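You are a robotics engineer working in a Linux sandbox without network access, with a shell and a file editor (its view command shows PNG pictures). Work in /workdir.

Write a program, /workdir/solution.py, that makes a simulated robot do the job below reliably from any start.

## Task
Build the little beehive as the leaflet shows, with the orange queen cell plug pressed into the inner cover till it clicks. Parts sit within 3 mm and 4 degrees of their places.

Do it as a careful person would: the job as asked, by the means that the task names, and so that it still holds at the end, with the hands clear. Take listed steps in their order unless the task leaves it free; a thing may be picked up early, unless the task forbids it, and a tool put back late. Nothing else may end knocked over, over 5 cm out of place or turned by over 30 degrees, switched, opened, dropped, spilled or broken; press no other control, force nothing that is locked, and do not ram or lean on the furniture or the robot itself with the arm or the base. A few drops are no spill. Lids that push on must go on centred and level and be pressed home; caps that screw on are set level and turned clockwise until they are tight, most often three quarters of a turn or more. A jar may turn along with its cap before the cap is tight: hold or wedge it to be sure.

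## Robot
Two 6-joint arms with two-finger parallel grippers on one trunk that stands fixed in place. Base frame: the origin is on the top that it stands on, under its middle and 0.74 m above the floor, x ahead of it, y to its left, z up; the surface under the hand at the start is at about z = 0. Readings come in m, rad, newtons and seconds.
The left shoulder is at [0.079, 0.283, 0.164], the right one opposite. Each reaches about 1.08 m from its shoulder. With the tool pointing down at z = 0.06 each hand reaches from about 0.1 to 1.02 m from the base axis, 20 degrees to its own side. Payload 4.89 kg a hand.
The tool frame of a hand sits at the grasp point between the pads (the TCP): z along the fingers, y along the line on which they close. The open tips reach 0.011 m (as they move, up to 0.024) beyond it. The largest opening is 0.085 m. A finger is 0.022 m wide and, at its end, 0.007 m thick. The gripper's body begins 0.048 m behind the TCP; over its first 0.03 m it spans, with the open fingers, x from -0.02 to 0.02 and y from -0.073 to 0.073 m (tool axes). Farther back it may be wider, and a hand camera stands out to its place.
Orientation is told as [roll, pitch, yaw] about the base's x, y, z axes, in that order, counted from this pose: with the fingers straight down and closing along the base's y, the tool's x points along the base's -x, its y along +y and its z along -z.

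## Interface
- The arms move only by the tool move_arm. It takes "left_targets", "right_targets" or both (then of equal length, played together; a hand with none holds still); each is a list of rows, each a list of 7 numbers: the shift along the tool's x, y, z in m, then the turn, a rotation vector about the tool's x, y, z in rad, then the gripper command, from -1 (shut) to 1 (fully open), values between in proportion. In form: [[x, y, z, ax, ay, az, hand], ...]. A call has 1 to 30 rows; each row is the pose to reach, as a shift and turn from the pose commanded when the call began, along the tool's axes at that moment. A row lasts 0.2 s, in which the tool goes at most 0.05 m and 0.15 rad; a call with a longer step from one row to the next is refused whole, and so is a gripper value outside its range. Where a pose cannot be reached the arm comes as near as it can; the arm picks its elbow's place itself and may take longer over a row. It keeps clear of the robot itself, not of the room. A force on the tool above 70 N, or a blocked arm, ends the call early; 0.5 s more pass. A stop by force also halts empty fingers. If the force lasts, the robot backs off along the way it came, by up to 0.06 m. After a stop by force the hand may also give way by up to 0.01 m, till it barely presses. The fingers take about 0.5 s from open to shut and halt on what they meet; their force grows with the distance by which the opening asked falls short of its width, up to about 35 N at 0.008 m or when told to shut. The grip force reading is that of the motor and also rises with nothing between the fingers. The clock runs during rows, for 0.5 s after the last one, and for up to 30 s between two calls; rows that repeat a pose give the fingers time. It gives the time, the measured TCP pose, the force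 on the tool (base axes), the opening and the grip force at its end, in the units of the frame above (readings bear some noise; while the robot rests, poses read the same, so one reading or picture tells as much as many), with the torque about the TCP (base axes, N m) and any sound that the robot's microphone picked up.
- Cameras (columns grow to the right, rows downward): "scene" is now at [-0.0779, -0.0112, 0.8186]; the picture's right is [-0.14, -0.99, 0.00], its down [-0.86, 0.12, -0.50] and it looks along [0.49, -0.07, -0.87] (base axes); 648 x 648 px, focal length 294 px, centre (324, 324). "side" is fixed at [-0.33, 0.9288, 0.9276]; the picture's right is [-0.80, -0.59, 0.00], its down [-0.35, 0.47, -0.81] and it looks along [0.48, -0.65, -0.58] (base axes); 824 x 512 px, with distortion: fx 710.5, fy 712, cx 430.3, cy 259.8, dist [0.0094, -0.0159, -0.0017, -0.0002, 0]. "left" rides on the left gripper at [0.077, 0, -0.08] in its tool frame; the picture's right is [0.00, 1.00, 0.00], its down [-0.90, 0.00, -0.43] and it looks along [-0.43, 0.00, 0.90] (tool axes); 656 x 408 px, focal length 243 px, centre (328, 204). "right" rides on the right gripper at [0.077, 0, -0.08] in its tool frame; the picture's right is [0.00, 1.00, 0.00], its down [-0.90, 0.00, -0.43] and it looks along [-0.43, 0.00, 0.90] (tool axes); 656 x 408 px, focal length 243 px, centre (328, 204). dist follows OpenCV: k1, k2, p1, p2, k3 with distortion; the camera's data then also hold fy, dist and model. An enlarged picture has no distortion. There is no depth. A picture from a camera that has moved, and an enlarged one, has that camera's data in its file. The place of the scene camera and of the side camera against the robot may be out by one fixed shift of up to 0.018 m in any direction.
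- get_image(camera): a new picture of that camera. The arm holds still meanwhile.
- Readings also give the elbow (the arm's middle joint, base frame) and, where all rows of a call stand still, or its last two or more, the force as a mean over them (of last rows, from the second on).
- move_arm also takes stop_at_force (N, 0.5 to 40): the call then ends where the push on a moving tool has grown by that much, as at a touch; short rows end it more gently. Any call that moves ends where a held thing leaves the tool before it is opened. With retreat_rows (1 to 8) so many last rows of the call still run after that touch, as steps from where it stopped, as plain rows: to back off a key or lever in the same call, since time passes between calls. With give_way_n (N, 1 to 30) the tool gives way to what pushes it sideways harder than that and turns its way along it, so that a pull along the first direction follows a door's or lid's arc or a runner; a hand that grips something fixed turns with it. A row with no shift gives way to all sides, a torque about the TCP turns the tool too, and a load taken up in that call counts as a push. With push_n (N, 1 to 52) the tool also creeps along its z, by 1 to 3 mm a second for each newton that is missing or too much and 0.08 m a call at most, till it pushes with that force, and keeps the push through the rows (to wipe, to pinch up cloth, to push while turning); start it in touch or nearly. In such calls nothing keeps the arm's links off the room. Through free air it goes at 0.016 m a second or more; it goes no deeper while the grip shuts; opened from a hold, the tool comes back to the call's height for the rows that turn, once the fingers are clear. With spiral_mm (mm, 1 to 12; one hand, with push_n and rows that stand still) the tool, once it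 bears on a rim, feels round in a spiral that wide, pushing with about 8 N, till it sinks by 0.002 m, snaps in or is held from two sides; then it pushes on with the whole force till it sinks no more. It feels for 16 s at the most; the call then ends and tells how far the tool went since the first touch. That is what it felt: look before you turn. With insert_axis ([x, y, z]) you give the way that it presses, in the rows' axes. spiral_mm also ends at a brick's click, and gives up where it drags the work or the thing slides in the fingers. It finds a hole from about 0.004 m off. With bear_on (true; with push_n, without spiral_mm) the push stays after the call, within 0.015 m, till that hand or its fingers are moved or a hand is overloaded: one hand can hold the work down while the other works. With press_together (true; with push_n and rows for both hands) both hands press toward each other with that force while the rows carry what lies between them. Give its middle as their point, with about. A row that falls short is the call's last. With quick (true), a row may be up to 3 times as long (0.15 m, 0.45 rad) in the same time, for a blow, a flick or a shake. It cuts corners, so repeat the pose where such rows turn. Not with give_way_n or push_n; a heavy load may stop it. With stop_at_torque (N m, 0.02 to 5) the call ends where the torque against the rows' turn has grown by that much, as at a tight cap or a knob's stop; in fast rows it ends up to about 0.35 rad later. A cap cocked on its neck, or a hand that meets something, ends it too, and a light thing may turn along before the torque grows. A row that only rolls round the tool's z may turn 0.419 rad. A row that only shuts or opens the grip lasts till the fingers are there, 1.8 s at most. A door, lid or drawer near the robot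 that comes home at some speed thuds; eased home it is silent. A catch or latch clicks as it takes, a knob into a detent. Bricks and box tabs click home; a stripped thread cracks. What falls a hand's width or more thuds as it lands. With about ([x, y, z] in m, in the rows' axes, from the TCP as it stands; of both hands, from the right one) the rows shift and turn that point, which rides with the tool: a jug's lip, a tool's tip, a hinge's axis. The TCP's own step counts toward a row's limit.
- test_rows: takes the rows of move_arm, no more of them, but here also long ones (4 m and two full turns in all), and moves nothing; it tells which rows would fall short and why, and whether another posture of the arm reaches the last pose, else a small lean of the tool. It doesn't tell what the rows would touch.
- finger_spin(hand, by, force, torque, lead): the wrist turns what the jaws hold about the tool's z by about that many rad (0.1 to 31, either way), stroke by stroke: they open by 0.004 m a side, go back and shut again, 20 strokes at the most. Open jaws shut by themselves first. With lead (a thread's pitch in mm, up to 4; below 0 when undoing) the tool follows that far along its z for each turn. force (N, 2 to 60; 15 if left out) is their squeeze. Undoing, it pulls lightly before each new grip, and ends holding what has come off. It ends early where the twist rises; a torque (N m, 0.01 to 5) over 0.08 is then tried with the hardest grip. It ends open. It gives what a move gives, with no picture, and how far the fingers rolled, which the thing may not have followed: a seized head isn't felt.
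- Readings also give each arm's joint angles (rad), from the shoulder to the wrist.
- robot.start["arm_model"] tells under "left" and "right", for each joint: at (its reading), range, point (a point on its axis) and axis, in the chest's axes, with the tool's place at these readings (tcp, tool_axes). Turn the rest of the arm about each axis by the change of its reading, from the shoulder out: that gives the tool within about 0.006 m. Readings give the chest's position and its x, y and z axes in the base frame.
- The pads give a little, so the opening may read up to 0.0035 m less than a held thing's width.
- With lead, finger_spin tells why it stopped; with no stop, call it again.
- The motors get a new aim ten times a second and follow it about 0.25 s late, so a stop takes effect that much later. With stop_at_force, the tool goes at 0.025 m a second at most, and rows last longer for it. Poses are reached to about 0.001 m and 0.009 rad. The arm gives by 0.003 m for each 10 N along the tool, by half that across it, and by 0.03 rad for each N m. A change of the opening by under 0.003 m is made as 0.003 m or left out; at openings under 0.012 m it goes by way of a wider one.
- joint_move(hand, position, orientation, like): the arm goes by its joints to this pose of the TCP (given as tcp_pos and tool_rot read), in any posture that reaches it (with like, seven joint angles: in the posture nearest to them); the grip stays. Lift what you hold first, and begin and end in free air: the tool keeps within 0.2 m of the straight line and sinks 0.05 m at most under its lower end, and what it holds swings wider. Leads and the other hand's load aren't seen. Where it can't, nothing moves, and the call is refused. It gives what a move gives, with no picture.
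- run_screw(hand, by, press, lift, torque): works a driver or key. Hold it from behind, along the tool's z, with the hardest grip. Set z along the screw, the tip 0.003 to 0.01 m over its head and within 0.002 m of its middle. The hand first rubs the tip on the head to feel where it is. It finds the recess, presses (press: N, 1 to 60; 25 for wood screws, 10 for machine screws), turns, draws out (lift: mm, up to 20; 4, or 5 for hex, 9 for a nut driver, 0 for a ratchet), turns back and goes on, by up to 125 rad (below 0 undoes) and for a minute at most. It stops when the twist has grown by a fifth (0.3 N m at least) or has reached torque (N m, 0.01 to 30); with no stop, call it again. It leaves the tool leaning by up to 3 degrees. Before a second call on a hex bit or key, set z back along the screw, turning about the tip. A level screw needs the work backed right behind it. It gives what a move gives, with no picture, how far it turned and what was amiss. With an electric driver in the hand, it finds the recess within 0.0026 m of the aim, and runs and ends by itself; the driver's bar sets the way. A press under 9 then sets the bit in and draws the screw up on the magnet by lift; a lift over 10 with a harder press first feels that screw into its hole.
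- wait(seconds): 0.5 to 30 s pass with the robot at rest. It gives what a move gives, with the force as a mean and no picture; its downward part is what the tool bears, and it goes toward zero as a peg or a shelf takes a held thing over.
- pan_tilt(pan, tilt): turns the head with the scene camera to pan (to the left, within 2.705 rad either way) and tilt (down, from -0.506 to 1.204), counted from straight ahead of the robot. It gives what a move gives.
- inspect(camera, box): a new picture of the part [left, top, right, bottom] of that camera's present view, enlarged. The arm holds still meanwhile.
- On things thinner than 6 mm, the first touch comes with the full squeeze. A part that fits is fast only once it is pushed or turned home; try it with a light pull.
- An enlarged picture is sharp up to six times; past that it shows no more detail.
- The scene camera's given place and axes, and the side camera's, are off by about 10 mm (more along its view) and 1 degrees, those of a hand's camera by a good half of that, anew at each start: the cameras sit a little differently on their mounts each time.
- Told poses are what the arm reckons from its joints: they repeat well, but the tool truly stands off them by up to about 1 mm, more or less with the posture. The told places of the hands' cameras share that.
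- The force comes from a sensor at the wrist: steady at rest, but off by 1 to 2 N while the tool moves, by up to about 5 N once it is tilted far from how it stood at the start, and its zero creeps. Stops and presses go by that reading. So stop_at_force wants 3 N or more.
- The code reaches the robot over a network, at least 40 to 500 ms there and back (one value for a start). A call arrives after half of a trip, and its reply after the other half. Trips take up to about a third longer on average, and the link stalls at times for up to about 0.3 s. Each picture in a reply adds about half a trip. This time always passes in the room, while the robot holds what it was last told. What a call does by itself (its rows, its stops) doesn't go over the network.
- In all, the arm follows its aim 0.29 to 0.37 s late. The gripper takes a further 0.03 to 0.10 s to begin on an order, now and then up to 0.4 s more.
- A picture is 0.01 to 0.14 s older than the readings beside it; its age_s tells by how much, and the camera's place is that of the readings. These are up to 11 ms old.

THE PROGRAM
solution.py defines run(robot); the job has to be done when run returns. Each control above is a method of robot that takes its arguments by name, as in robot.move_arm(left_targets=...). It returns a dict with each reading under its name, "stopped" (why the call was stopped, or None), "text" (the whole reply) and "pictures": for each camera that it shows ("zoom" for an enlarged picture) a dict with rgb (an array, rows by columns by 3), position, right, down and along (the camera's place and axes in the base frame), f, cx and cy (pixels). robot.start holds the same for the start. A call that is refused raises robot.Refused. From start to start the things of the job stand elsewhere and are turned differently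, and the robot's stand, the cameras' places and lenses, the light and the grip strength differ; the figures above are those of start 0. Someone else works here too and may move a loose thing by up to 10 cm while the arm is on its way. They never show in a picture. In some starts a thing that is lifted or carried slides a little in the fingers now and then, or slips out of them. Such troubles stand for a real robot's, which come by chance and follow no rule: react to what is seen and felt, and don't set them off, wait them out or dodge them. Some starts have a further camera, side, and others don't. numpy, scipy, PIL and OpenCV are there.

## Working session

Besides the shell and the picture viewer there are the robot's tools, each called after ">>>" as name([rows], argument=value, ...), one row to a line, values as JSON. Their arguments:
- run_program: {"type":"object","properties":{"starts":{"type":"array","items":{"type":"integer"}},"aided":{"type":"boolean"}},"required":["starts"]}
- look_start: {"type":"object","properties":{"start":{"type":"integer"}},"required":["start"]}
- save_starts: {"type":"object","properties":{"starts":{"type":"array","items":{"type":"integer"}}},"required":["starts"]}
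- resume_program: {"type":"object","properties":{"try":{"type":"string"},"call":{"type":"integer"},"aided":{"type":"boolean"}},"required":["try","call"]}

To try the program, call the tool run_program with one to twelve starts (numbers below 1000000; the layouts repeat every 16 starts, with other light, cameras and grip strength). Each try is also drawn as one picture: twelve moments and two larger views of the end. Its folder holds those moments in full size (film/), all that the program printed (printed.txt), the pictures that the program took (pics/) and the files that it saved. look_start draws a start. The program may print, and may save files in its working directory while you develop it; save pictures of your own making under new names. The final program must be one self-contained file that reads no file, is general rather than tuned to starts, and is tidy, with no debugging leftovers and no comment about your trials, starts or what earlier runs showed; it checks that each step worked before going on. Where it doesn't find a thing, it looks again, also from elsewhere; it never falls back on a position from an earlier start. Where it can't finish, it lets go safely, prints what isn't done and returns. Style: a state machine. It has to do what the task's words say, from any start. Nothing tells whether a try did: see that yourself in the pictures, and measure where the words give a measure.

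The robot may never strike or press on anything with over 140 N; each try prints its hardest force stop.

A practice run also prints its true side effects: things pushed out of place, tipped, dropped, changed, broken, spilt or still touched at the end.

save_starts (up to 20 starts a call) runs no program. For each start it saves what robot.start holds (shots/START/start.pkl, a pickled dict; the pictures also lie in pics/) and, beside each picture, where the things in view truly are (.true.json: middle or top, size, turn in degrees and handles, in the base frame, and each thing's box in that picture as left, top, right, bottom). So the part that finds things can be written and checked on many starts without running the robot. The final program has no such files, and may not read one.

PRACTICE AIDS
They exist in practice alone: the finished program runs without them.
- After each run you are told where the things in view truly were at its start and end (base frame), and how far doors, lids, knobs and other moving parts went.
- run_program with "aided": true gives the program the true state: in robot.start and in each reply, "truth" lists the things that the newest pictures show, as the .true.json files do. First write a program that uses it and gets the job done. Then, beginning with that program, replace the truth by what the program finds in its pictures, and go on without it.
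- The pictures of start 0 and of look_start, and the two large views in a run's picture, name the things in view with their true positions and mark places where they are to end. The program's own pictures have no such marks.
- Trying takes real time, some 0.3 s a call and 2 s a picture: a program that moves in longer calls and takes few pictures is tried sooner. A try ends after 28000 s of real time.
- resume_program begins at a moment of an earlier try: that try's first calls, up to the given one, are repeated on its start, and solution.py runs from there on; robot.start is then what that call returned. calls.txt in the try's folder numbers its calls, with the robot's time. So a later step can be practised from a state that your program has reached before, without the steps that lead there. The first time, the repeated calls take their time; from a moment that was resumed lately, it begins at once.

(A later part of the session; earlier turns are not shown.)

```bash
cd /workdir; cat src/45_search.py src/50_room.py
```

```text
# ---------------------------------------------------------------- searching pictures for things

EDGE_WORTH = 0.01
LEVEL = np.array([1, 1, 1e-3, 1e-3, 1e-3, 1])


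class Clues:
    """What a view says about a shape, less what other things account for; scores many poses at once."""

    def __init__(self, view, shape, others):
        self.view, self.shape = view, shape
        self.palette, self.face_layers = np.unique(shape.face_colours, return_inverse=True)
        self.verdicts = view.colours[self.palette].astype(np.float32)
        clear = view.clear_of_body()
        self.free = clear.copy()
        for other in others:
            for piece in other.shape.pieces:
                pixels, local = view.project(apply(other.where, piece.corners))
                if local[:, 2].min() > 0.02:
                    outline = cv2.convexHull(np.int32(pixels / 2 + 0.25))
                    cv2.fillConvexPoly(self.free, outline, 0)
                    for colour, layer in zip(self.palette, self.verdicts):
                        if colour == piece.colour or other.kind == 'leaflet':
                            cv2.fillConvexPoly(layer, outline, -0.1)
        self.verdicts *= clear
        self.table = next(((other.middle[1], 0.62) for other in others if other.kind == 'floor'), (0, 0.85))
        self.maps = None

    def marks(self, colour):
        """The pixels that show a colour, and about how much surface they stand for."""
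        layer = cv2.blur(self.verdicts[list(self.palette).index(colour)], (2, 2))
        rays = self.view.rays(2.0 * np.argwhere(layer > 0.4)[:, ::-1] + 0.5)
        eye = self.view.where[:3, 3]
        spots = eye + rays * (eye[2] - 0.05) / np.maximum(-rays[:, 2:], 1e-3)
        on_table = (np.abs(spots[:, :2] - (0.4, self.table[0])) < (0.44, self.table[1])).all(axis=1)
        return rays[on_table], (((spots[on_table] - eye) @ self.view.where[:3, 2] * 2 / self.view.focal) ** 2)

    def coarsen(self, grain, distance):
        """Prepares maps whose pixels cover the grain at that distance, with a border that says nothing."""
        size = np.round(self.view.size * min(0.7, distance / (self.view.focal * grain))).astype(int)
        tones = cv2.resize(self.view.tones, size, interpolation=cv2.INTER_AREA)
        dx, dy = cv2.Sobel(tones, -1, 1, 0, scale=1 / 8), cv2.Sobel(tones, -1, 0, 1, scale=1 / 8)
        straight, slant = (dx * dx - dy * dy).sum(axis=2), 2 * (dx * dy).sum(axis=2)
        free = 0.4 + 0.6 * cv2.resize(self.free, size, interpolation=cv2.INTER_AREA)
        strength = free / (np.hypot(straight, slant) + 0.08 ** 2)
        layers = [cv2.resize(layer, size, interpolation=cv2.INTER_AREA) for layer in self.verdicts]
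        layers += [straight * strength, slant * strength]
        self.maps = np.pad([cv2.GaussianBlur(layer, (0, 0), 0.8) for layer in layers], ((0, 0), (1, 1), (1, 1)))

    def _cells(self, local):
        rows, columns = self.maps.shape[1:]
        scale = (np.array([columns, rows]) - 2) / self.view.size
        nearness = 1 / np.maximum(local[:, 2], 0.01)
        u, v = (np.clip(local[:, k] * nearness * float(self.view.focal * scale[k])
                        + float((self.view.centre[k] + 0.5) * scale[k] + 1), 0, limit - 1).astype(np.int32)
                for k, limit in enumerate((columns, rows)))
        return v * columns + u

    def scores(self, poses, faces=300, edges=200):
        shape, maps = self.shape, self.maps.reshape(len(self.maps), -1)
        local = np.float32(inverse(self.view.where) @ poses)
        axes, origins = local[:, :3, :3], local[:, :3, 3:]
        eyes = -(axes * origins).sum(axis=1)

        def facing(points, normals):
            return eyes @ np.float32(normals.T) - np.float32((points * normals).sum(axis=1))

        points = shape.face_points[:faces]
        verdicts = maps[self.face_layers[:faces], self._cells(axes @ np.float32(points.T) + origins)]
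        total = (np.maximum(facing(points, shape.face_normals[:faces]), 0) * verdicts).mean(axis=1)
        total *= shape.face_area * len(shape.face_points) / np.linalg.norm(eyes - shape.middle, axis=1)

        points, normals = shape.edge_points[:edges], shape.edge_normals[:edges]
        first, second = facing(points, normals[:, 0]) > 0, facing(points, normals[:, 1]) > 0
        shown = (first != second) | (first & shape.edge_sharp[:edges])
        places, tangents = axes @ np.float32(points.T) + origins, axes @ np.float32(shape.edge_tangents[:edges].T)
        x = places[:, 1] * tangents[:, 2] - places[:, 2] * tangents[:, 1]
        y = places[:, 2] * tangents[:, 0] - places[:, 0] * tangents[:, 2]
        cells = self._cells(places)
        match = (maps[-2, cells] * (x * x - y * y) + maps[-1, cells] * 2 * x * y) / (x * x + y * y + 1e-12)
        worth = min(EDGE_WORTH, shape.radius / 6) * len(shape.edge_points) / len(points)
        return total + worth * (shown * match) @ shape.edge_lengths[:edges]


def stances(kind, count, random, fallen):
    """Random poses over the origin in which a thing may stand, or lie if it has fallen."""
    shape = SHAPES[kind]
    yaws = turns(2, random.uniform(0, 2 * math.pi, count))
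    if not fallen and kind != 'plug':
        return shift(z=MARKS[kind][1] * MM) @ yaws
    if kind == 'plug':
        sides = np.array([turn(x=-75 * DEG)] * 3 + [turn(x=math.pi)] * fallen)
    else:
        sides = from_twist(np.c_[np.zeros((24, 3)), Rotation.create_group('O').as_rotvec()])
    leans = random.normal(size=(count, 2)) * random.choice((0.0, 0.15, 0.5), (count, 1)) * fallen
    poses = yaws @ from_twist(np.c_[np.zeros((count, 3)), leans, np.zeros(count)]) @ random.choice(sides, count)
    poses[:, 2, 3] = -(poses[:, 2, :3] @ shape.corners.T).min(axis=1)
    poses[:, 2, 3] += fallen * random.choice((0, 0, 0.01, 0.025, 0.05, 0.14), count)
    return poses


def guesses(kind, clues, count, random, fallen):
    """Poses that put some point of the thing's telling colour on a pixel of that colour."""
    shape, colour = SHAPES[kind], MARKS[kind][0]
    found = []
    for clue in clues:
        rays, areas = clue.marks(colour)
        if len(rays):
            rays, eye = random.choice(rays, count, p=areas / areas.sum()), clue.view.where[:3, 3]
            poses = stances(kind, count, random, fallen)
            points = random.choice(shape.face_points[shape.face_colours == colour], count)
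            points = np.einsum('ijk,ik->ij', poses[:, :3, :3], points) + poses[:, :3, 3]
            poses[:, :3, 3] += eye + rays * (points[:, 2:] - eye[2]) / rays[:, 2:] - points
            found.append(poses)
    return np.concatenate(found) if found else np.zeros((0, 4, 4))


def climb(clues, poses, pivot, spread, random, climbers=40, keep=3):
    """Lets the best of some poses climb to better scores; gives the best few that differ."""
    shape, count = clues[0].shape, 16
    best = None
    for grain, strides in ((1, (1, 0.7, 0.5)), (0.5, (0.4, 0.3, 0.2)), (0.25, (0.15, 0.1, 0.06))):
        for clue in clues:
            places = poses[:, :3, :3] @ shape.middle + poses[:, :3, 3]
            distance = np.median(np.linalg.norm(places - clue.view.where[:3, 3], axis=1))
            clue.coarsen(grain * min(0.005, shape.radius / 8), distance)
        if best is None:
            best = np.concatenate([sum(clue.scores(part, 100, 60) for clue in clues)
                                   for part in np.array_split(poses, 1 + len(poses) // 2000)])
        poses = poses[np.argsort(-best)[:climbers]]
        for stride in strides:
            steps = random.normal(size=(len(poses) * count, 6)) * spread * stride * (random.random((len(poses) * count, 6)) < 0.6)
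            steps[::count] = 0
            tries = np.repeat(poses, count, axis=0) @ pivot @ from_twist(steps) @ inverse(pivot)
            sunk = np.maximum(0, -0.003 - tries[:, 2, 3] - (tries[:, 2, :3] @ shape.corners.T).min(axis=1))
            scores = (sum(clue.scores(tries) for clue in clues) - sunk * shape.radius * len(clues)).reshape(-1, count)
            poses, best = tries.reshape(-1, count, 4, 4)[np.arange(len(poses)), scores.argmax(axis=1)], scores.max(axis=1)
        climbers, count = math.ceil(climbers / 2), count + 8
    chosen = []
    for candidate in poses[np.argsort(-best)]:
        if all(mismatch(shape, candidate, other) > 0.005 for other in chosen):
            chosen.append(candidate)
    return chosen[:keep]


def mismatch(shape, first, second):
    """How far the corners of a shape's bounding box in one pose lie from the nearest ones in another."""
    gaps = apply(first, shape.box.corners)[:, None] - apply(second, shape.box.corners)
    return np.linalg.norm(gaps, axis=2).min(axis=1).max()


class Agreement:
    """How well views bear out a thing's pose: shares of its edges and of its colours, and how much of it they show."""

    def __init__(self, thing, views, others):
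        shape, sums = thing.shape, np.zeros(4)
        for view in views:
            edges = Edges(view, shape, thing.where, others, 0.003)
            matched = edges.pull(thing.where, max(2, 0.002 / edges.pixel_size))[1]
            eye = apply(inverse(thing.where), view.where[:3, 3])
            facing = np.einsum('ij,ij->i', shape.face_normals, unit(eye - shape.face_points))[:2000]
            chosen = np.flatnonzero((facing > 0) & (shape.face_colours[:2000] != OTHER_COLOUR))
            chosen = chosen[view.in_sight(shape, thing.where, shape.face_points[chosen], others)]
            cells = (view.project(apply(thing.where, shape.face_points[chosen]))[0] / 2 + 0.25).astype(int)
            areas = facing[chosen] * shape.face_area * len(shape.face_points) / len(facing)
            lengths = edges.lengths * np.where(edges.outline, 1, 0.5)
            sums += (lengths @ matched, lengths.sum(),
                     areas @ view.colours[shape.face_colours[chosen], cells[:, 1], cells[:, 0]], areas.sum())
        self.edges, self.colours = sums[0] / max(sums[1], 1e-9), sums[2] / max(sums[3], 1e-9)
        self.shown = sums[1] / (5 * shape.radius)
        self.score = sums[2] + 2 * min(EDGE_WORTH, shape.radius / 6) * (sums[0] - 0.3 * sums[1])


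def best_fit(thing, poses, views, others, pivot, spread):
    """Fits a thing to the views' edges from each of some poses; gives the fit that agrees best, and its agreement."""
    fits = [thing.at(where) for where in poses]
    for fit in fits:
        adjust([(fit, views, pivot, spread)], (0.005, 0.003, 0.002), others)
    return max(((fit, Agreement(fit, views, others)) for fit in fits), key=lambda pair: pair[1].score)


def freedom(kind, reach):
    """The pivot and the spreads with which a loose thing may stray by about the reach."""
    shape = SHAPES[kind]
    spread = np.repeat((reach, min(0.5, reach / shape.radius)), 3)
    return shift(*shape.middle), spread * (LEVEL if kind in ALWAYS_LEVEL else (1, 1, 0.6, 0.7, 0.7, 1))


def free_slots(kind, others):
    """Poses in the empty rack slots next to those in which other things stand."""
    slots = [other.where @ shift(*side * SLOT_PITCH[rack]) for rack, kinds in RACKS.items() if kind in kinds
             for other in others if other.kind in kinds and other.where[2, 2] > 0.95 for side in (-1, 1)]
    return [slot for slot in slots if all(np.linalg.norm(slot[:3, 3] - other.where[:3, 3]) > 0.02 for other in others)]


def find(kind, views, others, random, fallen=False):
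    """Searches all of the table for a thing of some kind that is not among the others."""
    clues = [Clues(view, SHAPES[kind], others) for view in views]
    clues = sorted(clues, key=lambda clue: -clue.marks(MARKS[kind][0])[1].sum())[:5]
    poses = guesses(kind, clues, (12000 if fallen else 4000) // len(clues), random, fallen)
    if not len(poses):
        return None, None
    pivot, spread = freedom(kind, min(0.02, SHAPES[kind].radius / 4))
    poses = climb(clues, poses, pivot, spread, random, climbers=100 if fallen else 40)
    if kind in ('frame', 'feeder', 'vent board', 'entrance board'):
        poses.append(poses[0] @ pivot @ turn(x=math.pi) @ inverse(pivot))
    return best_fit(Thing(kind, None), poses + free_slots(kind, others), [clue.view for clue in clues], others, pivot, spread)


def refind(thing, views, others, pivot, spread, random):
    """Searches round a thing's last pose, within about twice the spreads."""
    steps = random.normal(size=(1200, 6)) * spread * random.random((1200, 1)) * 1.5
    poses = thing.where @ pivot @ from_twist(steps) @ inverse(pivot)
    poses = climb([Clues(view, thing.shape, others) for view in views], poses, pivot, spread / 2, random, 12, 2)
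    return best_fit(thing, [thing.where] + poses, views, others, pivot, spread)


def seen_alone(thing, view, random):
    """The pose that a thing seems to have in one view of a camera that may sit a little askew."""
    along = unit(thing.shape.middle - apply(inverse(thing.where), view.where[:3, 3]))
    pivot = pose(thing.shape.middle, Rotation.align_vectors([along], [UP])[0].as_matrix())
    return refind(thing, [view], [], pivot, np.array([0.012, 0.012, 0.015, 0.02, 0.02, 0.03]), random)


def calibrate(camera, views, hive, spread, random):
    """Finds how a camera sits on its mount from its views of the hive, which may stray by the spread."""
    sightings = [(view, *seen_alone(hive, view, random)) for view in views]
    sightings = [(view, apply(inverse(view.where) @ seen.where, hive.shape.box.corners))
                 for view, seen, agreement in sightings if agreement.edges > 0.4]

    def misses(unknowns):
        corners = apply(hive.where @ from_twist(unknowns[6:]), hive.shape.box.corners)
        gaps = [apply(view.told @ from_twist(unknowns[:6]), local) - corners for view, local in sightings]
        return np.r_[np.ravel(gaps) / 0.002, unknowns / np.r_[camera.doubt, spread] / 2]

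    best = least_squares(misses, np.r_[twist(camera.fix), np.zeros(6)], loss='cauchy', x_scale=0.01).x
    views = [view for (view, _), gaps in zip(sightings, misses(best)[:-12].reshape(-1, 24)) if np.abs(gaps).mean() < 1]
    camera.fix, hive.where = from_twist(best[:6]), hive.where @ from_twist(best[6:])
    adjust([(hive, views, np.eye(4), spread)], (0.003, 0.002, 0.002), cameras=[camera])
    return len(views)


# ---------------------------------------------------------------- free space, and routes through it

LINK_PADDING = (0.0, 0.027, 0.014, 0.012, 0.01, 0.0)
BACK_WALL, RAIL_TOP, OVER_ALL_PARTS = 0.82, 0.48, 0.17


def solid_balls(hand, joints, opening):
    """The balls of each link, grown to what the link really pushes aside."""
    return [balls + (0, 0, 0, padding) for balls, padding in zip(body_balls(hand, joints, opening), LINK_PADDING)]


def whole_arm(hand, joints, opening):
    return np.concatenate(solid_balls(hand, joints, opening), axis=1).reshape(-1, 4)


def surface_balls(shape, where):
    """Balls without a radius that stand for the surface of a shape."""
    corners = np.vstack([piece.corners[::1 + len(piece.corners) // 16] for piece in shape.pieces])
    points = np.vstack([corners, shape.edge_points[:80], shape.face_points[:50]])
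    return np.c_[apply(where, points), np.zeros(len(points))]


class Room:
    """The things on the table and the walls round it. While some are not found, all below `level` counts as taken."""

    def __init__(self):
        self.things = []
        self.level = 0.0
        self.side_walls = (-0.5, 0.5)
        self.least_pan = dict.fromkeys(SIDES, JOINT_LOW[0])

    def all_but(self, *left_out):
        return [thing for thing in self.things if thing not in left_out]

    def gaps(self, balls, skip=(), far=0.045):
        """How far each of some balls stays from the things; wide gaps are told as `far`."""
        flat, things = balls.reshape(-1, 4), self.all_but(*skip)
        gaps = np.full(len(flat), far)
        low = np.flatnonzero(flat[:, 2] - flat[:, 3] < max([thing.corners[:, 2].max() for thing in things], default=0) + far)
        for thing in things:
            near = low[np.linalg.norm(flat[low, :3] - thing.middle, axis=1) - flat[low, 3] < thing.shape.radius + far]
            if len(near):
                gaps[near] = np.minimum(gaps[near], thing.shape.gaps(apply(inverse(thing.where), flat[near, :3]), flat[near, 3], far))
        return gaps.reshape(balls.shape[:-1])

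    def _wall_gap(self, balls):
        x, y, z, radius = np.moveaxis(balls, -1, 0)
        sideways = np.minimum(y - self.side_walls[0], self.side_walls[1] - y) + np.interp(x, (0.1, 0.3), (0.08, 0))
        return (np.minimum(BACK_WALL - x, np.maximum(sideways, np.minimum(z - RAIL_TOP, 0.65 - x))) - radius).min(axis=-1)

    def slack(self, hand, joints, opening, load=None, skip=(), other=None):
        """The room to spare for a batch of joints, in four columns.

        They tell it for the upper arm, for the rest of the arm, for the hand and its load (balls in the
        tool's frame) among the things, and toward the balls of the other arm.
        """
        joints = np.atleast_2d(joints)
        base, upper, fore, wrist, flange, gripper = solid_balls(hand, joints, opening)
        carried = np.zeros((len(joints), 0, 4)) if load is None else balls_at(links(hand, joints)[-1], load)
        moving = np.concatenate([upper, fore, wrist, flange, gripper, carried], axis=1)
        if other is None:
            other = rod(*[(BASE_X, -SIDES[hand] * BASE_Y, z) for z in (0, SHOULDER_Z)], 0.09)
        elbow, palm = upper.shape[1], moving.shape[1] - gripper.shape[1] - carried.shape[1]
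        gaps = self.gaps(moving, skip)
        gaps[:, elbow:] = np.minimum(gaps, moving[..., 2] - moving[..., 3] - self.level)[:, elbow:]
        padded = np.concatenate([gripper, carried + (0, 0, 0, 0.015)], axis=1)
        rest = [gaps[:, elbow:palm].min(axis=1) - 0.008, self._wall_gap(moving[:, elbow:]), wrist_reach(joints) - 0.06,
                gap_between(np.concatenate([flange, padded], axis=1), np.concatenate([base, upper], axis=1)) - 0.002,
                gap_between(padded[:, padded[0, :, 3] != 0.042], fore) - 0.004, gap_between(moving, MAST) - 0.008]
        return np.c_[np.minimum(gaps[:, :elbow].min(axis=1) - 0.002, 0.1 * (joints[:, 0] - self.least_pan[hand])),
                     np.min(rest, axis=0), gaps[:, palm:].min(axis=1), gap_between(moving, other)]

    def route(self, hand, start, goal, opening, margin, random, load=None, skip=(), other=None):
        """Joint vectors that lead to the goal, over the tops of the parts if possible; None if none is found."""
        def spare(joints):
            return self.slack(hand, joints, opening, load, skip, other) - (0, margin - 0.01, margin, min(margin, 0.02))

        ends = np.array([start, goal])
        at_ends = spare(ends)
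        if at_ends[1, 3] < min(0.002 - min(margin, 0.02), at_ends[0, 3]):
            return None
        lacking = np.maximum(0, (0.001, 0.001, 0.004, 0.002) - at_ends)

        def free(joints):
            travel = np.abs(joints[:, None] - ends) @ JOINT_LEVER
            allowed = np.maximum(0, lacking - travel[..., None] * (0, 0.02, 0.1, 0.1)).max(axis=1)
            return (spare(joints) + allowed >= 0).all(axis=1)

        def passable(first, second):
            count = 2 + int(np.abs(second - first) @ JOINT_LEVER / 0.02)
            way = np.linspace(first, second, count + 1)[1:-1]
            return all(free(way[k::3]).all() for k in range(min(3, len(way))))

        tools = links(hand, ends)[-1]
        front = np.vstack([hand_balls(round(opening / MM))] + ([] if load is None else [load]))
        rises = np.maximum(0, OVER_ALL_PARTS - (balls_at(tools, front) @ (0, 0, 1, -1)).min(axis=1))
        raised = joints_for(hand, [shift(z=rise + extra) @ tool for extra in (0, 0.06, 0.15) for tool, rise in zip(tools, rises)])
        nodes = np.vstack([ends, raised[np.isfinite(raised).all(axis=1)]])
        closed = set()
        for count, scatter in ((0, 0), (60, 0.3), (120, 0.7), (200, 0.5)):
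            blends = random.random((count, 1))
            extra = start + blends * (goal - start) + random.normal(size=(count, 6)) * scatter * (1, 1, 1, 1, 0.6, 1)
            extra = np.clip(extra, JOINT_LOW + 0.1, JOINT_HIGH - 0.1)
            nodes = np.vstack([nodes, extra[free(extra)]]) if count else nodes
            costs = np.linalg.norm((nodes[:, None] - nodes) * JOINT_LEVER, axis=2) + 0.05
            places = links(hand, nodes)[-1][:, :3, 3]
            for end, rise in enumerate(rises):
                sideways = np.linalg.norm(places[:, :2] - places[end, :2], axis=1)
                costs[end] = costs[:, end] = costs[end] + min(rise / 0.03, 1) * np.minimum(10 * sideways, 0.6)
            verdicts = dict.fromkeys(closed, False)
            for _ in range(70):
                for first, second in closed:
                    costs[first, second] = costs[second, first] = np.inf
                before = dijkstra(costs, indices=1, return_predecessors=True)[1]
                if before[0] < 0:
                    break
                path = [0]
                while path[-1] != 1:
                    path.append(before[path[-1]])
                for leg in itertools.pairwise(path):
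                    if leg not in verdicts:
                        verdicts[leg] = passable(*nodes[list(leg)])
                    if not verdicts[leg]:
                        closed.add(leg)
                        break
                else:
                    return nodes[path[1:]]
        return None

    def unhidden(self, eye, points):
        """Which points no thing hides from the eye."""
        seen = np.ones(len(points), bool)
        for thing in self.things:
            back = inverse(thing.where)
            seen &= ~thing.shape.hides(apply(back, eye), apply(back, points), -1.5 * MM)
        return seen
```

```bash
cd /workdir; cat src/60_eyes.py src/65_survey.py
```

```text
# ---------------------------------------------------------------- taking pictures from good places


def samples(*things):
    """Points spread over the surfaces of things."""
    return np.vstack([apply(thing.where, thing.shape.face_points[:60]) for thing in things])


class Eyes:
    """The three cameras."""

    def __init__(self, robot, arms, room, random):
        self.robot, self.arms, self.room, self.random = robot, arms, room, random
        self.scene = Camera('scene', robot.start['pictures']['scene'])
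        self.cameras = [self.scene] + [arm.camera for arm in arms.values()]
        for camera in self.cameras:
            self.view(camera).learn_colour_cast()

    def view(self, camera, picture=None):
        """A picture as taken just now; without one, just what the camera would have in its field."""
        told = told_pose(camera.first_picture) if camera is self.scene else self.arms[camera.name].tool @ CAMERA
        body = [balls[0] for arm in self.arms.values() for balls in body_balls(arm.hand, arm.joints, arm.width)]
        return View(camera, picture or camera.first_picture, told, np.vstack(body + [MAST]))

    def take(self, camera, points=None, margin=0.02):
        """A new picture, enlarged as far as it still shows the points with a margin round them."""
        field = self.view(camera)
        if points is not None:
            pixels, local = field.project(points)
            border = margin * field.focal / np.maximum(local[:, 2:], 0.02)
            low, high = np.clip([(pixels - border).min(axis=0), (pixels + border).max(axis=0)], 0, field.size)
            half = max(1 / 6, *((high - low) / field.size)) * field.size / 2
            if half[0] < 0.42 * field.size[0]:
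                middle = np.clip((low + high) / 2, half, field.size - half)
                box = [int(round(value)) for value in (*(middle - half), *(middle + half))]
                return self.view(camera, self.robot.inspect(camera=camera.name, box=box)['pictures']['zoom'])
        return self.view(camera, self.robot.get_image(camera=camera.name)['pictures'][camera.name])

    def views_of(self, points, margin=0.02):
        """New pictures from each camera that has a fair share of the points in sight."""
        self.arms['left'].settle()
        fields = [self.view(camera) for camera in self.cameras]
        return [self.take(field.camera, points, margin) for field in fields
                if (field.shows(points) & self.room.unhidden(field.where[:3, 3], points)).mean() > 0.06]

    def _vantages(self, target, distances, count=2500):
        """Random poses of a hand whose camera has the target a little above the middle of its picture."""
        bearing, roll = self.random.uniform(-math.pi, math.pi, (2, count))
        steepness = self.random.uniform(8 * DEG, 65 * DEG, count)
        cameras = shift(*target) @ turns(2, bearing) @ turns(0, math.pi - steepness) @ turns(2, roll)
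        cameras[:, :3, 3] -= cameras[:, :3, 2] * self.random.uniform(*distances, (count, 1))
        return cameras @ turn(x=-9 * DEG) @ inverse(CAMERA)

    def go_and_see(self, arm, points, dislike, distances=(0.27, 0.36), clear_of=None, in_the_way=None):
        """Takes a hand to where its camera sees the points well; tells whether it found a place.

        `dislike` gives a cost for a batch of camera poses. The arm keeps away from the balls `clear_of`
        and looks past the balls `in_the_way`; both are the other arm as it stands if left out.
        """
        present = arm.other.balls
        clear_of = present if clear_of is None else np.vstack([clear_of, present])
        in_the_way = present if in_the_way is None else in_the_way
        joints = joints_for(arm.hand, self._vantages((points.min(axis=0) + points.max(axis=0)) / 2, distances))
        joints = np.vstack([arm.joints, SPARE_POSTURES, joints[((joints > JOINT_LOW + 0.1) & (joints < JOINT_HIGH - 0.1)).all(axis=1)]])
        tools = links(arm.hand, joints)[-1]
        crowded = gap_between(balls_at(tools, rod((0, 0, -0.01), (0, 0, -0.25), 0.04, 2)), clear_of[clear_of[:, 3] > 0.015]) < 0.04
        costs = (dislike(tools @ CAMERA) + 0.4 * np.linalg.norm((joints - arm.joints) * JOINT_LEVER, axis=1)
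                 + 0.3 * np.linalg.norm((joints - REST) * JOINT_LEVER, axis=1) + 0.25 * (np.arange(len(joints)) > 0))
        fingers = hand_balls(round(WIDEST / MM))

        @functools.cache
        def surcharge(k):
            spare = self.room.slack(arm.hand, joints[k], WIDEST, other=clear_of)[0]
            if (spare < (0, 0.015, 0.035, 0.021)).any():
                return math.inf
            body = np.vstack([balls_at(tools[k:k + 1], fingers)[0], in_the_way])
            field = View(arm.camera, arm.camera.first_picture, tools[k] @ CAMERA, body)
            seen = field.shows(points) & self.room.unhidden(field.where[:3, 3], points)
            too_far = max(0.0, np.linalg.norm(points.mean(axis=0) - field.where[:3, 3]) - distances[1])
            return 3 * max(0.0, 1 - seen.mean() / 0.45) + 4 * too_far + np.interp(spare[3], (0.02, 0.04), (3, 0))

        options = {k: (cost, k) for k, cost in enumerate(costs) if not crowded[k]}
        for _ in range(4):
            choice = cheapest(options.values(), surcharge, 15)
            if choice is None:
                break
            if choice[1] == 0 and arm.opening == WIDEST or arm.travel(joints[choice[1]], WIDEST):
                return True
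            del options[choice[1]]
        return False


def likeness(earlier):
    """A dislike for camera poses that are close to those of some earlier views."""
    def dislike(cameras):
        gaps = [np.linalg.norm(cameras[:, :3, 3] - view.told[:3, 3], axis=1) / 0.2
                + 0.4 * np.linalg.norm(cameras[:, :3, 0] - view.told[:3, 0], axis=1) for view in earlier]
        return 2 * np.maximum(0, 1.6 - np.min(gaps + [np.full(len(cameras), 1.6)], axis=0))
    return dislike


def askance(target, axis):
    """A dislike for camera poses that do not see the target along an axis, from either side."""
    return lambda cameras: 2 * (1 - np.abs(unit(cameras[:, :3, 3] - target) @ axis))


# ---------------------------------------------------------------- keeping track of where things are

TABLE_CORNERS = np.array(list(itertools.product((0.0, 0.75), (-0.65, 0.65), (0.0, 0.2))))
LIKELY, GOOD, SURE = 0.56, 0.66, 0.78
SNUG = np.array([0.0007, 0.0007, 0.0003, 0.004, 0.004, 0.008])
SEARCH_ORDER = ('leaflet', 'roof', 'feeder', 'side board', 'entrance board', 'vent board', 'cover', 'frame', 'plug')


def convincing(agreement, least):
    """Whether enough edges agree; the better the colours agree, the fewer are needed."""
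    return agreement.shown > 0.25 and agreement.edges > np.interp(agreement.colours, (0.15, 0.25, 0.7, 0.9), (SURE, least, least, least - 0.08))


def squared_up(plug):
    """The same pose of a plug, rolled about its own axis till its x axis points up or, if it stands, ahead."""
    row = 2 if abs(plug[2, 2]) < 0.8 else 0
    return plug @ turn(z=math.atan2(plug[row, 1], plug[row, 0]))


def better(*fits):
    return max((fit for fit in fits if fit[0]), key=lambda fit: fit[1].score)


def by_its_landing_board(floor, views):
    """The pose of the hive floor, turned end for end if the views show its landing board at the other end."""
    return max((floor.where, floor.where @ turn(z=math.pi)), key=lambda where: Agreement(floor.at(where), views, []).score)


def by_its_hole(cover, views, others):
    """The pose of a cover, turned end for end if the views show its dark hole at the other end."""
    evidence = 0.0
    for view in views:
        height = COVER_TOP if apply(inverse(cover.where), view.where[:3, 3])[2] > 0 else 0
        for end in (1, -1):
            spots = np.array([(end * HOLE_X + x, y, height) for x, y in ((0, 0), (0, 16), (0, -16))]) * MM
            if view.in_sight(cover.shape, cover.where, spots, others).all():
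                columns, rows = np.round(view.project(apply(cover.where, spots))[0]).astype(int).T
                middle, *beside = view.tones[rows, columns].mean(axis=1)
                evidence += end * (np.clip(min(beside) - middle, 0, 0.5) - 0.2)
    return cover.where if evidence >= 0 else cover.where @ turn(z=math.pi)


class Surveyor:
    """Finds the hive and the loose things, and measures them again when asked."""

    def __init__(self, eyes, arms, room, random):
        self.eyes, self.arms, self.room, self.random = eyes, arms, room, random
        self.hive = None

    def get_bearings(self):
        """Finds the hive and uses it to learn how the cameras sit; gives the views that this took."""
        self.room.level = 0.15
        self.room.least_pan = {hand: min(arm.joints[0], REST[0]) - 0.005 for hand, arm in self.arms.items()}
        self._find_hive()
        y = self.hive.middle[1]
        self.room.side_walls = (min(y - 0.66, -0.5), max(y + 0.66, 0.5))
        views = []
        for arm in self.arms.values():
            views += self._calibrate_hand(arm, np.array([0.03, 0.03, 0.03, 0.03, 0.03, 0.05]) * LEVEL / (30 if views else 1))
        self.arms['left'].settle()
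        if not calibrate(self.eyes.scene, [self.eyes.take(self.eyes.scene, self.hive.corners)], self.hive, np.full(6, 1e-5), self.random):
            raise Setback('the scene camera does not show the hive where the hands saw it')
        return views

    def _find_hive(self):
        rest_both(self.arms)
        self.arms['left'].settle()
        views = [self.eyes.take(self.eyes.scene, TABLE_CORNERS)]
        leaflet = find('leaflet', views, [], self.random)[0]
        self.room.things = [leaflet] if leaflet else []
        for arm in [None, *self.arms.values()] * 2:
            if arm and self.eyes.go_and_see(arm, np.array([[0.3, 0, 0.05], [0.5, 0, 0.05]]), likeness(views), (0.4, 0.5)):
                arm.settle()
                views.append(self.eyes.take(arm.camera))
                views[-1].learn_colour_cast()
            self.hive, agreement = find('floor', views[-1:], self.room.things, self.random)
            if self.hive and agreement.edges > 0.45 and agreement.colours > 0.3:
                self.room.things.append(self.hive)
                return
        raise Setback('the hive floor is not to be seen')

    def _calibrate_hand(self, arm, spread):
        views = []
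        for wanted in (5, 7, 9):
            for _ in range(wanted - len(views)):
                if self.eyes.go_and_see(arm, samples(self.hive), likeness(views), (0.29, 0.36)):
                    arm.settle()
                    views.append(self.eyes.take(arm.camera))
                    views[-1].learn_colour_cast()
            if calibrate(arm.camera, views[-6:], self.hive, spread, self.random) >= 4:
                self.hive.where = by_its_landing_board(self.hive, views)
                arm.rest()
                return views
        raise Setback(f'the pictures of the {arm.hand} hand do not agree on the hive')

    def survey(self, kinds, views=()):
        """Accounts for the hive and for loose things of these kinds, looking again wherever one is in doubt."""
        wanted, views = collections.Counter([*kinds, 'leaflet']), list(views)
        rest_both(self.arms)
        self.arms['left'].settle()
        middle = self.hive.middle[1]
        for side in (1, -1):
            region = np.array(list(itertools.product((0.02, 0.62), (middle - side * 0.1, middle + side * 0.5), (0, 0.12))))
            views.append(self.eyes.take(self.eyes.scene, region))
        for arm in self.arms.values():
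            views += self._look_at(np.array([0.27, middle + SIDES[arm.hand] * 0.25, 0.04]), 0.18, views, arm)
        self.locate_hive(views)
        for _ in range(6):
            doubts = self._take_stock(wanted, views)
            if not doubts:
                break
            for spot, radius in doubts[:2]:
                views += self._look_at(spot, radius, views)
        self._add_racks()
        self.room.level, self.room.least_pan = 0.0, dict.fromkeys(SIDES, JOINT_LOW[0])

    def _look_at(self, spot, radius, earlier, arm=None):
        """New views of a ball, from a place where no camera has been yet."""
        points = spot + radius * self.random.uniform(-1, 1, (60, 3)) * (1, 1, 0.3)
        points[:, 2] = np.maximum(points[:, 2], 0.005)
        arms = sorted(self.arms.values(), key=lambda arm: -SIDES[arm.hand] * spot[1] + self.random.normal() * 0.08)
        for arm in [arm] if arm else arms:
            if not arm.load and self.eyes.go_and_see(arm, points, likeness(earlier), (0.22 + radius / 2, 0.32 + radius / 2)):
                arm.settle()
                return [self.eyes.take(arm.camera, points, 0.06)]
        return []

    def _loose(self):
        loads = [arm.load for arm in self.arms.values()]
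        return [thing for thing in self.room.all_but(self.hive, *loads) if thing.kind not in RACKS]

    def _take_stock(self, wanted, views):
        """Checks the known things and searches for the missing ones; gives balls in which to look for those still missing."""
        rejected = self._weed(views)
        for fallen in (False, True):
            for kind in SEARCH_ORDER:
                for _ in range(wanted[kind] - sum(thing.kind == kind for thing in self.room.things)):
                    thing, agreement = find(kind, views, self.room.things, self.random, fallen and kind != 'leaflet')
                    if thing and agreement.score > 0:
                        self.room.things.append(thing)
            rejected = self._weed(views)
            if wanted <= collections.Counter(['leaflet'] + [thing.kind for thing in self.room.things]):
                return []
        return [(thing.middle, thing.shape.radius + 0.03) for thing in rejected[:1]] + [(self._least_seen_spot(views), 0.15)]

    def _weed(self, views):
        """Fits the loose things to the views, and takes those out of the room that the views do not bear out."""
        rejected = []
        for thing in self._loose():
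            others = self.room.all_but(thing)
            near = [view for view in views if view.shows(samples(thing)).mean() > 0.2]
            adjust([(thing, near, *freedom(thing.kind, 0.005))], (0.003, 0.002), others)
            if not convincing(Agreement(thing, near, others), 0.4 if thing.kind == 'leaflet' else LIKELY):
                self.room.things.remove(thing)
                rejected.append(thing)
            elif thing.kind == 'cover':
                thing.where = by_its_hole(thing, near, others)
        return rejected

    def _least_seen_spot(self, views):
        spots = self.random.uniform((0.0, -0.5, 0.01), (0.68, 0.5, 0.01), (600, 3)) + (0, self.hive.middle[1], 0)
        spots = spots[self.room.gaps(np.c_[spots, np.zeros(len(spots))]) > 0.005]
        sharpness = sum((view.shows(spots) & self.room.unhidden(view.where[:3, 3], spots))
                        * view.focal / np.linalg.norm(spots - view.where[:3, 3], axis=1) for view in views)
        return spots[np.argmin(sharpness)]

    def _add_racks(self):
        """The racks have the table's colour, so they are placed by the parts that stand in them."""
        for rack, kinds in RACKS.items():
            standing = [thing for thing in self._loose() if thing.kind in kinds and thing.where[2, 2] > 0.95 and thing.where[2, 3] < 0.015]
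            feet = np.array([thing.where[:2, 3] for thing in standing])
            if len(standing) == len(kinds) and np.ptp(feet, axis=0).max() < 0.16 and all(thing.kind != rack for thing in self.room.things):
                self.room.things.append(Thing(rack, shift(*feet.mean(axis=0)) @ turn(z=yaw_of(standing[0].where))))

    def locate_hive(self, views):
        """Measures the hive anew, searching round its last place if it is no longer there."""
        others = self.room.all_but(self.hive)
        views = [view for view in views if view.shows(samples(self.hive)).mean() > 0.15]
        fit, agreement = best_fit(self.hive, [self.hive.where], views, others, *freedom('floor', 0.003))
        for reach in (0.012, 0.05):
            if agreement.edges < GOOD:
                fit, agreement = refind(fit, views, others, *freedom('floor', reach), self.random)
        if not convincing(agreement, LIKELY):
            raise Setback('the hive is not where it was')
        self.hive.where = fit.where

    def measure(self, thing, views, pivot, spread, seat=None):
        """Measures a thing anew: near its last pose first, then farther and farther from it.

        If it ought to sit in a seat, any other pose has to agree clearly better with the views to be believed.
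        """
        others, loose = self.room.all_but(thing), thing in self._loose()
        fit, agreement = refind(thing, views, others, pivot, spread, self.random)
        if seat is not None:
            seated = best_fit(thing, [seat], views, others, pivot, SNUG)
            fit, agreement = seated if seated[1].edges > max(GOOD, agreement.edges - 0.08) else (fit, agreement)
        for wider in (2, 4):
            if agreement.edges < SURE:
                fit, agreement = better((fit, agreement), refind(fit, views, others, pivot, wider * spread, self.random))
        for fallen in (False, True):
            if agreement.edges < SURE and loose:
                fit, agreement = better((fit, agreement), find(thing.kind, views, others, self.random, fallen))
        if not convincing(agreement, GOOD if loose else LIKELY):
            if loose:
                self.room.things.remove(thing)
            raise Setback(f'the {thing.kind} is not where it was')
        thing.where = by_its_hole(fit, views, others) if thing.kind == 'cover' else fit.where

    def measure_hold(self, arm, views):
        """Measures how far a load has slid and swung between the pads."""
        round_grip = arm.load.kind in ('cover', 'plug')
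        spread = np.array([0.008, 0.0007, 0.008, 0.012, 0.1, 0.06 if round_grip else 0.012])
        self.measure(arm.load, views, inverse(arm.hold) @ shift(z=0.012), spread)
        arm.hold = inverse(arm.tool) @ arm.load.where
```

```bash
cd /workdir; cat src/70_grips.py
```

```text
# ---------------------------------------------------------------- grips, and choosing among them

Grip = collections.namedtuple('Grip', 'tool entry width opening release flaw')
Plan = collections.namedtuple('Plan', 'cost arm thing grip')
X, Y = np.eye(3)[:2]
LEANS = (0, -15, 15, -30, 30, -45, 45, -60, 60)
APPROACH, HOVER, HANDOVER = 0.07, 0.172, 3.0
PLUG_PROUD = 0.008


def pinches(rims, inward, across, width, depth, play=10, release=7, leans=LEANS, flaw=0.0, slant=0):
    """Grips that close along `across` and reach inward from points on a part's rim; the first point is the best.

    Sizes are in mm and angles in degrees. Each finger stands off by `play` on its way in and by `release` on its way out.
    With a slant the hand enters across the rim, and the part swings into line with the fingers as it is lifted.
    """
    axes = pose(rotation=np.c_[np.cross(across, inward), across, inward])
    side, opening = math.copysign(MM, slant), width + 2 * play + abs(slant) / 45 * (depth + width)
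    askew = shift(y=-side * width / 2) @ turn(x=slant * DEG) @ shift(y=side * (opening / 2 - play))
    grips = []
    for lean, flip in itertools.product(leans, (0, math.pi)):
        reach = (depth / 2 - 11 * abs(math.sin(lean * DEG))) / math.cos(lean * DEG) * MM - tip_of(width * MM)
        hand = shift(z=depth / 2 * MM) @ turn(y=lean * DEG) @ shift(z=reach) @ turn(z=flip)
        for rim in np.array(rims, float):
            base = shift(*rim * MM) @ axes
            grips.append(Grip(base @ hand, base @ askew @ hand, width * MM, opening * MM, (width + 2 * release) * MM,
                              flaw + np.linalg.norm(rim - rims[0]) / 45 + abs(lean) / 45))
    return grips


def board_grips(kind):
    half = SHAPES[kind].high[0] / MM
    along, few = [x for x in (0, -20, 20, -40, 40, -80, 80) if abs(x) < half], (0, -35, 35)
    grips = pinches([(x, 0, BOARD_HEIGHT) for x in along], -UP, Y, 8, 36)
    grips += pinches([(x, 0, BOARD_HEIGHT) for x in along], -UP, Y, 8, 20, play=4, leans=few, flaw=1.5)
    grips += pinches([(x, 0, 0) for x in (0, -40, 40)], UP, Y, 8, 24, leans=few, flaw=1)
    for side in (-1, 1):
        grips += pinches([(side * half, 0, z) for z in (60, 25, 90)], -side * X, Y, 8, 22, leans=few, flaw=1)
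        if kind != 'side board':
            grips += pinches([(x, 4 * side, 114) for x in (0, -40, 40)], -side * Y, X, 16, 7, 4, 4, (0,), flaw=2)
    return grips


def hanging_grips(kind):
    """Grips for the parts that hang by a top bar."""
    frame, few = kind == 'frame', (0, -35, 35)
    grips = []
    for depth, flaw in ((30, 0), (24, 0.2)) if frame else ((20, 0),):
        grips += pinches([(0, y, FRAME_HEIGHT) for y in (0, -20, 20, -40, 40)], -UP, X, 22, depth, 6, 3, flaw=flaw)
    width = 16 if frame else 30
    grips += pinches([(0, y, 0) for y in (0, -35, 35)], UP, X, width, 22, leans=few, flaw=1)
    for side in (-1, 1):
        grips += pinches([(0, side * 60, z) for z in (50, 22)], -side * Y, X, width, 22, leans=few, flaw=1)
        if frame:
            grips += pinches([(11 * side, y, 94) for y in (0, -30, 30)], -side * X, UP, 12, 7.5, 6, 6, (0, -12, 12), flaw=2)
            grips += pinches([(8 * side, y, 4) for y in (0, -30, 30)], -side * X, UP, 8, 5, 6, 6, (0,), flaw=3)
            grips += [grip for end in (-1, 1) for grip in pinches([(11 * side, 71 * end, 94)], -side * X, UP, 12, 19, 6, 6, (0,), flaw=3)]
        else:
            grips += pinches([(15 * side, y, 38) for y in (0, -25, 25)], -side * X, UP, 76, 11, 4, 4, (0,), flaw=2)
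    return grips


def cover_grips():
    grips = []
    for angle in np.arange(12) * math.pi / 12:
        across = math.cos(angle) * X + math.sin(angle) * Y
        grips += pinches([(0, 0, KNOB_TOP)], -UP, across, 22, 14, leans=(0, -15, 15, -30, 30))
    for side in (-1, 1):
        grips += pinches([(x, 79 * side, 9) for x in (0, -50, 50)], -side * Y, UP, 6, 15, leans=(0, -30, 30), flaw=1)
        grips += pinches([(109 * side, y, 9) for y in (0, -40, 40)], -side * X, UP, 6, 22, leans=(0, -30, 30), flaw=2)
    return grips


def roof_grips():
    grips = pinches([(x, 0, HANDLE_TOP) for x in (0, -12, 12)], -UP, Y, 18, 18, leans=LEANS[:7])
    grips += pinches([(0, 0, HANDLE_TOP)], -UP, X, 70, 18, 7, 7, LEANS[:5], flaw=1)
    for side in (-1, 1):
        grips += pinches([(x, 86 * side, 0) for x in (0, -50, 50)], UP, Y, 6, 30, leans=(0, -30, 30), flaw=1)
        grips += pinches([(116 * side, y, 0) for y in (0, -40, 40)], UP, X, 6, 30, leans=(0, -30, 30), flaw=1.5)
    return grips


def plug_grips():
    """Pinches across the head, and across the stem for a plug that has to change hands."""
    grips = []
    for height, width, slants, flaw in ((37, 22, (45, 30, 60, 15, 0, 68, 75, 82, 90), 0), (14, 9.5, (90, 120, 150, 180), 5)):
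        for roll, slant, flip in itertools.product(np.arange(8) * math.pi / 4, slants, (0, math.pi)):
            tool = (shift(z=height * MM) @ turn(z=roll) @ turn(y=math.pi - slant * DEG)
                    @ shift(z=5.5 * MM - tip_of(width * MM)) @ turn(z=flip))
            grips.append(Grip(tool, tool, width * MM, (width + 18) * MM, (width + 12) * MM, flaw + abs(slant - slants[0]) / 60))
    return grips


GRIPS = {**{kind: board_grips(kind) for kind in ('vent board', 'side board', 'entrance board')},
         'frame': hanging_grips('frame'), 'feeder': hanging_grips('feeder'),
         'cover': cover_grips(), 'roof': roof_grips(), 'plug': plug_grips()}


@functools.cache
def scoops(kind):
    """Slanting grips that get one finger under the rim of a flat part that has fallen."""
    shares = np.array([0, -0.45, 0.45, -0.85, 0.85])
    if kind.endswith('board'):
        half = SHAPES[kind].high[0] / MM
        rims = [([(x, 0, z) for x in half * shares[kind == 'entrance board' and not z:]], inward, Y, 8) for z, inward in ((0, UP), (BOARD_HEIGHT, -UP))]
        rims += [([(side * half, 0, 61 + z) for z in 58 * shares], -side * X, Y, 8) for side in (-1, 1)]
    elif kind in ('frame', 'feeder'):
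        width = 16 if kind == 'frame' else 30
        rims = [([(0, y, z) for y in 58 * shares], inward, X, across) for z, inward, across in ((0, UP, width), (FRAME_HEIGHT, -UP, 22))]
        rims += [([(0, side * 60, z) for z in (40, 15, 62)], -side * Y, X, width) for side in (-1, 1)]
    elif kind == 'cover':
        rims = [([(x, 79 * side, 9) for x in 109 * shares], -side * Y, UP, 6) for side in (-1, 1)]
    else:
        rims = []
    return [grip for rim, depth, slant in itertools.product(rims, (18, 10), (-45, -30, -17, 17, 30, 45))
            for grip in pinches(*rim, depth, 3, 7, (0, -30, 30), 3 + abs(slant) / 30 + (18 - depth) / 6, slant)]


def way_in(tool):
    return np.array([tool @ shift(z=-APPROACH * share) for share in (1, 0.5, 0.2, 0)])


def way_down(kind, seat, held_at):
    """Tool poses from the hover down to where a part is let go, and on along the hand's way out."""
    tool = shift(z=PLUG_PROUD * (kind == 'plug')) @ seat @ held_at
    drop = HOVER - seat[2, 3] - PLUG_PROUD * (kind == 'plug')
    return np.array([shift(z=drop * share) @ tool for share in (1, 0.5, 0.15)] + list(way_in(tool)[::-1]))


class Planner:
    """Chooses hands, grips and handovers. It avoids tool poses at which something has gone wrong."""

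    def __init__(self, room, random):
        self.room, self.random, self.mishaps = room, random, []

    def tightness(self, arm, tools, opening, skip=(), other=None, give=0.004):
        """A cost for leading a hand through some poses: the less room, the higher. Loose things may give a little."""
        joints = joints_for(arm.hand, tools)
        if not (np.isfinite(joints).all() and np.abs(joints - joints[0]).max() < 1.2):
            return math.inf
        upper, rest, hand, arms = self.room.slack(arm.hand, joints, opening, None, skip, other).min(axis=0)
        if min(upper, rest, hand + give, arms - 0.003) < 0:
            return math.inf
        if other is None and SIDES[arm.hand] * tools[0][1, 3] < 0:
            if next(arm.other.refuges(whole_arm(arm.hand, joints[[0, -1]], opening)), None) is None:
                return math.inf
        leeway = np.minimum(joints - JOINT_LOW, JOINT_HIGH - joints).min()
        repeats = sum(min(1.0, 0.08 / (3 * distance + angle / 4 + 1e-3)) for culprit, mishap in self.mishaps if culprit is arm
                      for distance, angle in [apart(mishap, tools[-1])])
        return (np.interp(hand, (-0.004, 0, 0.001, 0.003), (6, 1, 0.2, 0)) + np.interp(min(upper, rest), (0, 0.015), (0.5, 0))
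                + np.interp(leeway, (0, 0.12), (0.5, 0)) + repeats)

    def picking(self, arm, thing, grip):
        tool = thing.where @ grip.entry
        if arm.other.load is thing:
            giver = whole_arm(arm.other.hand, arm.other.joints, arm.other.grip.release)
            return self.tightness(arm, way_in(tool), grip.opening, other=giver)
        cost = self.tightness(arm, way_in(tool), grip.opening)
        if cost < math.inf:
            cost += self.tightness(arm, [shift(z=rise) @ tool for rise in (0.025, 0.05)], grip.width, skip=[thing])
        return cost

    def seating(self, arm, thing, grip, seat):
        way = way_down(thing.kind, seat, grip.tool)
        cost = self.tightness(arm, way[:4], grip.width, [thing], give=0)
        return max(cost, self.tightness(arm, way[3:], grip.release, [thing], give=0.001)) if cost < math.inf else cost

    def placing(self, arm, thing, grip, seats):
        """The cost of seating a thing that is held by a grip, and the best of the seats."""
        joints = joints_for(arm.hand, seats @ grip.tool)
        options = [(0.3 * np.linalg.norm((row - REST)[3:] * JOINT_LEVER[3:]), seat) for row, seat in zip(joints, seats) if np.isfinite(row).all()]
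        return cheapest(options, functools.partial(self.seating, arm, thing, grip)) or (math.inf, None)

    def burden(self, thing):
        """A cost for a thing that lies under another."""
        lifted = np.array([surface_balls(thing.shape, shift(z=rise) @ thing.where) for rise in (0.008, 0.016, 0.028, 0.04)])
        racks = [other for other in self.room.things if other.kind in RACKS]
        return np.interp(self.room.gaps(lifted, [thing] + racks).min(), (-0.003, -0.001), (8, 0))

    def takers(self, kind, grip):
        """The grips by which the other hand could take a thing that one hand holds by this grip."""
        def solid(opening):
            return np.vstack([hand_balls(round(opening / MM))[::2], rod((0, 0, -0.15), (0, 0, -0.25), 0.06)])

        giver = balls_at(grip.tool[None], solid(grip.release))[0]
        return [taker for taker in GRIPS[kind]
                if gap_between(balls_at(way_in(taker.tool)[::3], solid(taker.opening)), giver).min() > 0.006]

    def onward(self, thing, seats):
        """A function that tells what it costs to get a thing from a hand's grip to its seat, through other hands if need be."""
        known = {}

        def direct(arm, grip):
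            if (arm, id(grip)) not in known:
                known[arm, id(grip)] = self.placing(arm, thing, grip, seats)[0]
            return known[arm, id(grip)]

        def cost(arm, grip, handovers=True):
            if direct(arm, grip) < math.inf or not handovers:
                return direct(arm, grip)
            after = cheapest([(taker.flaw, taker) for taker in self.takers(thing.kind, grip)], functools.partial(direct, arm.other))
            return HANDOVER + min(after[0] if after else math.inf, HANDOVER + 2)

        return cost

    def openings(self, thing, arms):
        """(cost, arm, thing, grip) for each grip that a hand reaches and that is not plainly blocked."""
        grips, options = GRIPS[thing.kind] + ([] if any(arm.other.load for arm in arms) else scoops(thing.kind)), []
        entries = thing.where @ np.array([grip.entry for grip in grips])
        for arm in arms:
            joints = joints_for(arm.hand, entries)
            efforts = 0.3 * np.linalg.norm((joints - REST) * JOINT_LEVER, axis=1) + 7 * max(0, -SIDES[arm.hand] * thing.middle[1])
            for opening in {grip.opening for grip in grips}:
                chosen = np.flatnonzero(np.isfinite(efforts) & [grip.opening == opening for grip in grips])
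                balls = balls_at(entries[chosen], hand_balls(round(opening / MM))[::3])
                roomy = np.minimum(self.room.gaps(balls, [thing], 0.001), balls[..., 2] - balls[..., 3]).min(axis=1) > -0.004
                options += [(grips[k].flaw + efforts[k], arm, thing, grips[k]) for k in chosen[roomy]]
        return options

    def pick(self, things, arms, seats, preference):
        """The best way to take one of some things that are alike; None if no hand can take any."""
        onward, options = self.onward(things[0], seats), []
        for thing in things:
            base = self.burden(thing) + preference(thing)
            options += [(base + cost, *rest) for cost, *rest in self.openings(thing, arms)]
        for handovers in (False, True):
            def surcharge(arm, thing, grip):
                cost = self.picking(arm, thing, grip)
                return cost + onward(arm, grip, handovers) if cost < math.inf else cost

            choice = cheapest(options, surcharge)
            if choice and (handovers or choice[0] - preference(choice[2]) < 2 * HANDOVER):
                return Plan(*choice)
        return None

    def meeting(self, giver, seats):
        """Joints at which a hand can offer its load to the other; None if there are none."""
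        thing, taker, count = giver.load, giver.other, 6000
        places = self.random.uniform((0.28, -0.2, 0.3), (0.52, 0.2, 0.48), (count, 3))
        poses = from_twist(np.c_[places, Rotation.random(count, self.random).as_rotvec()]) @ shift(*-thing.shape.middle)
        offers = joints_for(giver.hand, poses @ giver.grip.tool)
        poses, offers = poses[np.isfinite(offers[:, 0])], offers[np.isfinite(offers[:, 0])]
        lever = (poses[:, :3, :3] @ (thing.shape.middle - apply(giver.grip.tool, (0, 0, 0.015))))
        strain = 8 * np.linalg.norm(lever[:, :2], axis=1) + 4 * np.maximum(0, lever[:, 2]) + np.linalg.norm((offers - REST) * JOINT_LEVER, axis=1)
        onward = self.onward(thing, seats)

        @functools.cache
        def offering(k):
            spare = self.room.slack(giver.hand, offers[k], giver.width, giver.load_balls, [thing])[0]
            return whole_arm(giver.hand, offers[k], giver.grip.release) if (spare >= (0, 0.01, 0.04, 0.04)).all() else None

        def surcharge(grip, choices):
            efforts = strain + np.linalg.norm((joints_for(taker.hand, poses @ grip.tool) - REST) * JOINT_LEVER, axis=1)
            for k in np.argsort(efforts)[:min(12, np.isfinite(efforts).sum())]:
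                if offering(k) is not None and self.tightness(taker, way_in(poses[k] @ grip.tool), grip.opening, skip=[thing], other=offering(k)) < 0.4:
                    choices.append(offers[k])
                    return 0.5 * efforts[k] + onward(taker, grip)
            return math.inf

        choice = cheapest([(grip.flaw, grip, []) for grip in self.takers(thing.kind, giver.grip)], surcharge)
        return choice[2][0] if choice else None
```

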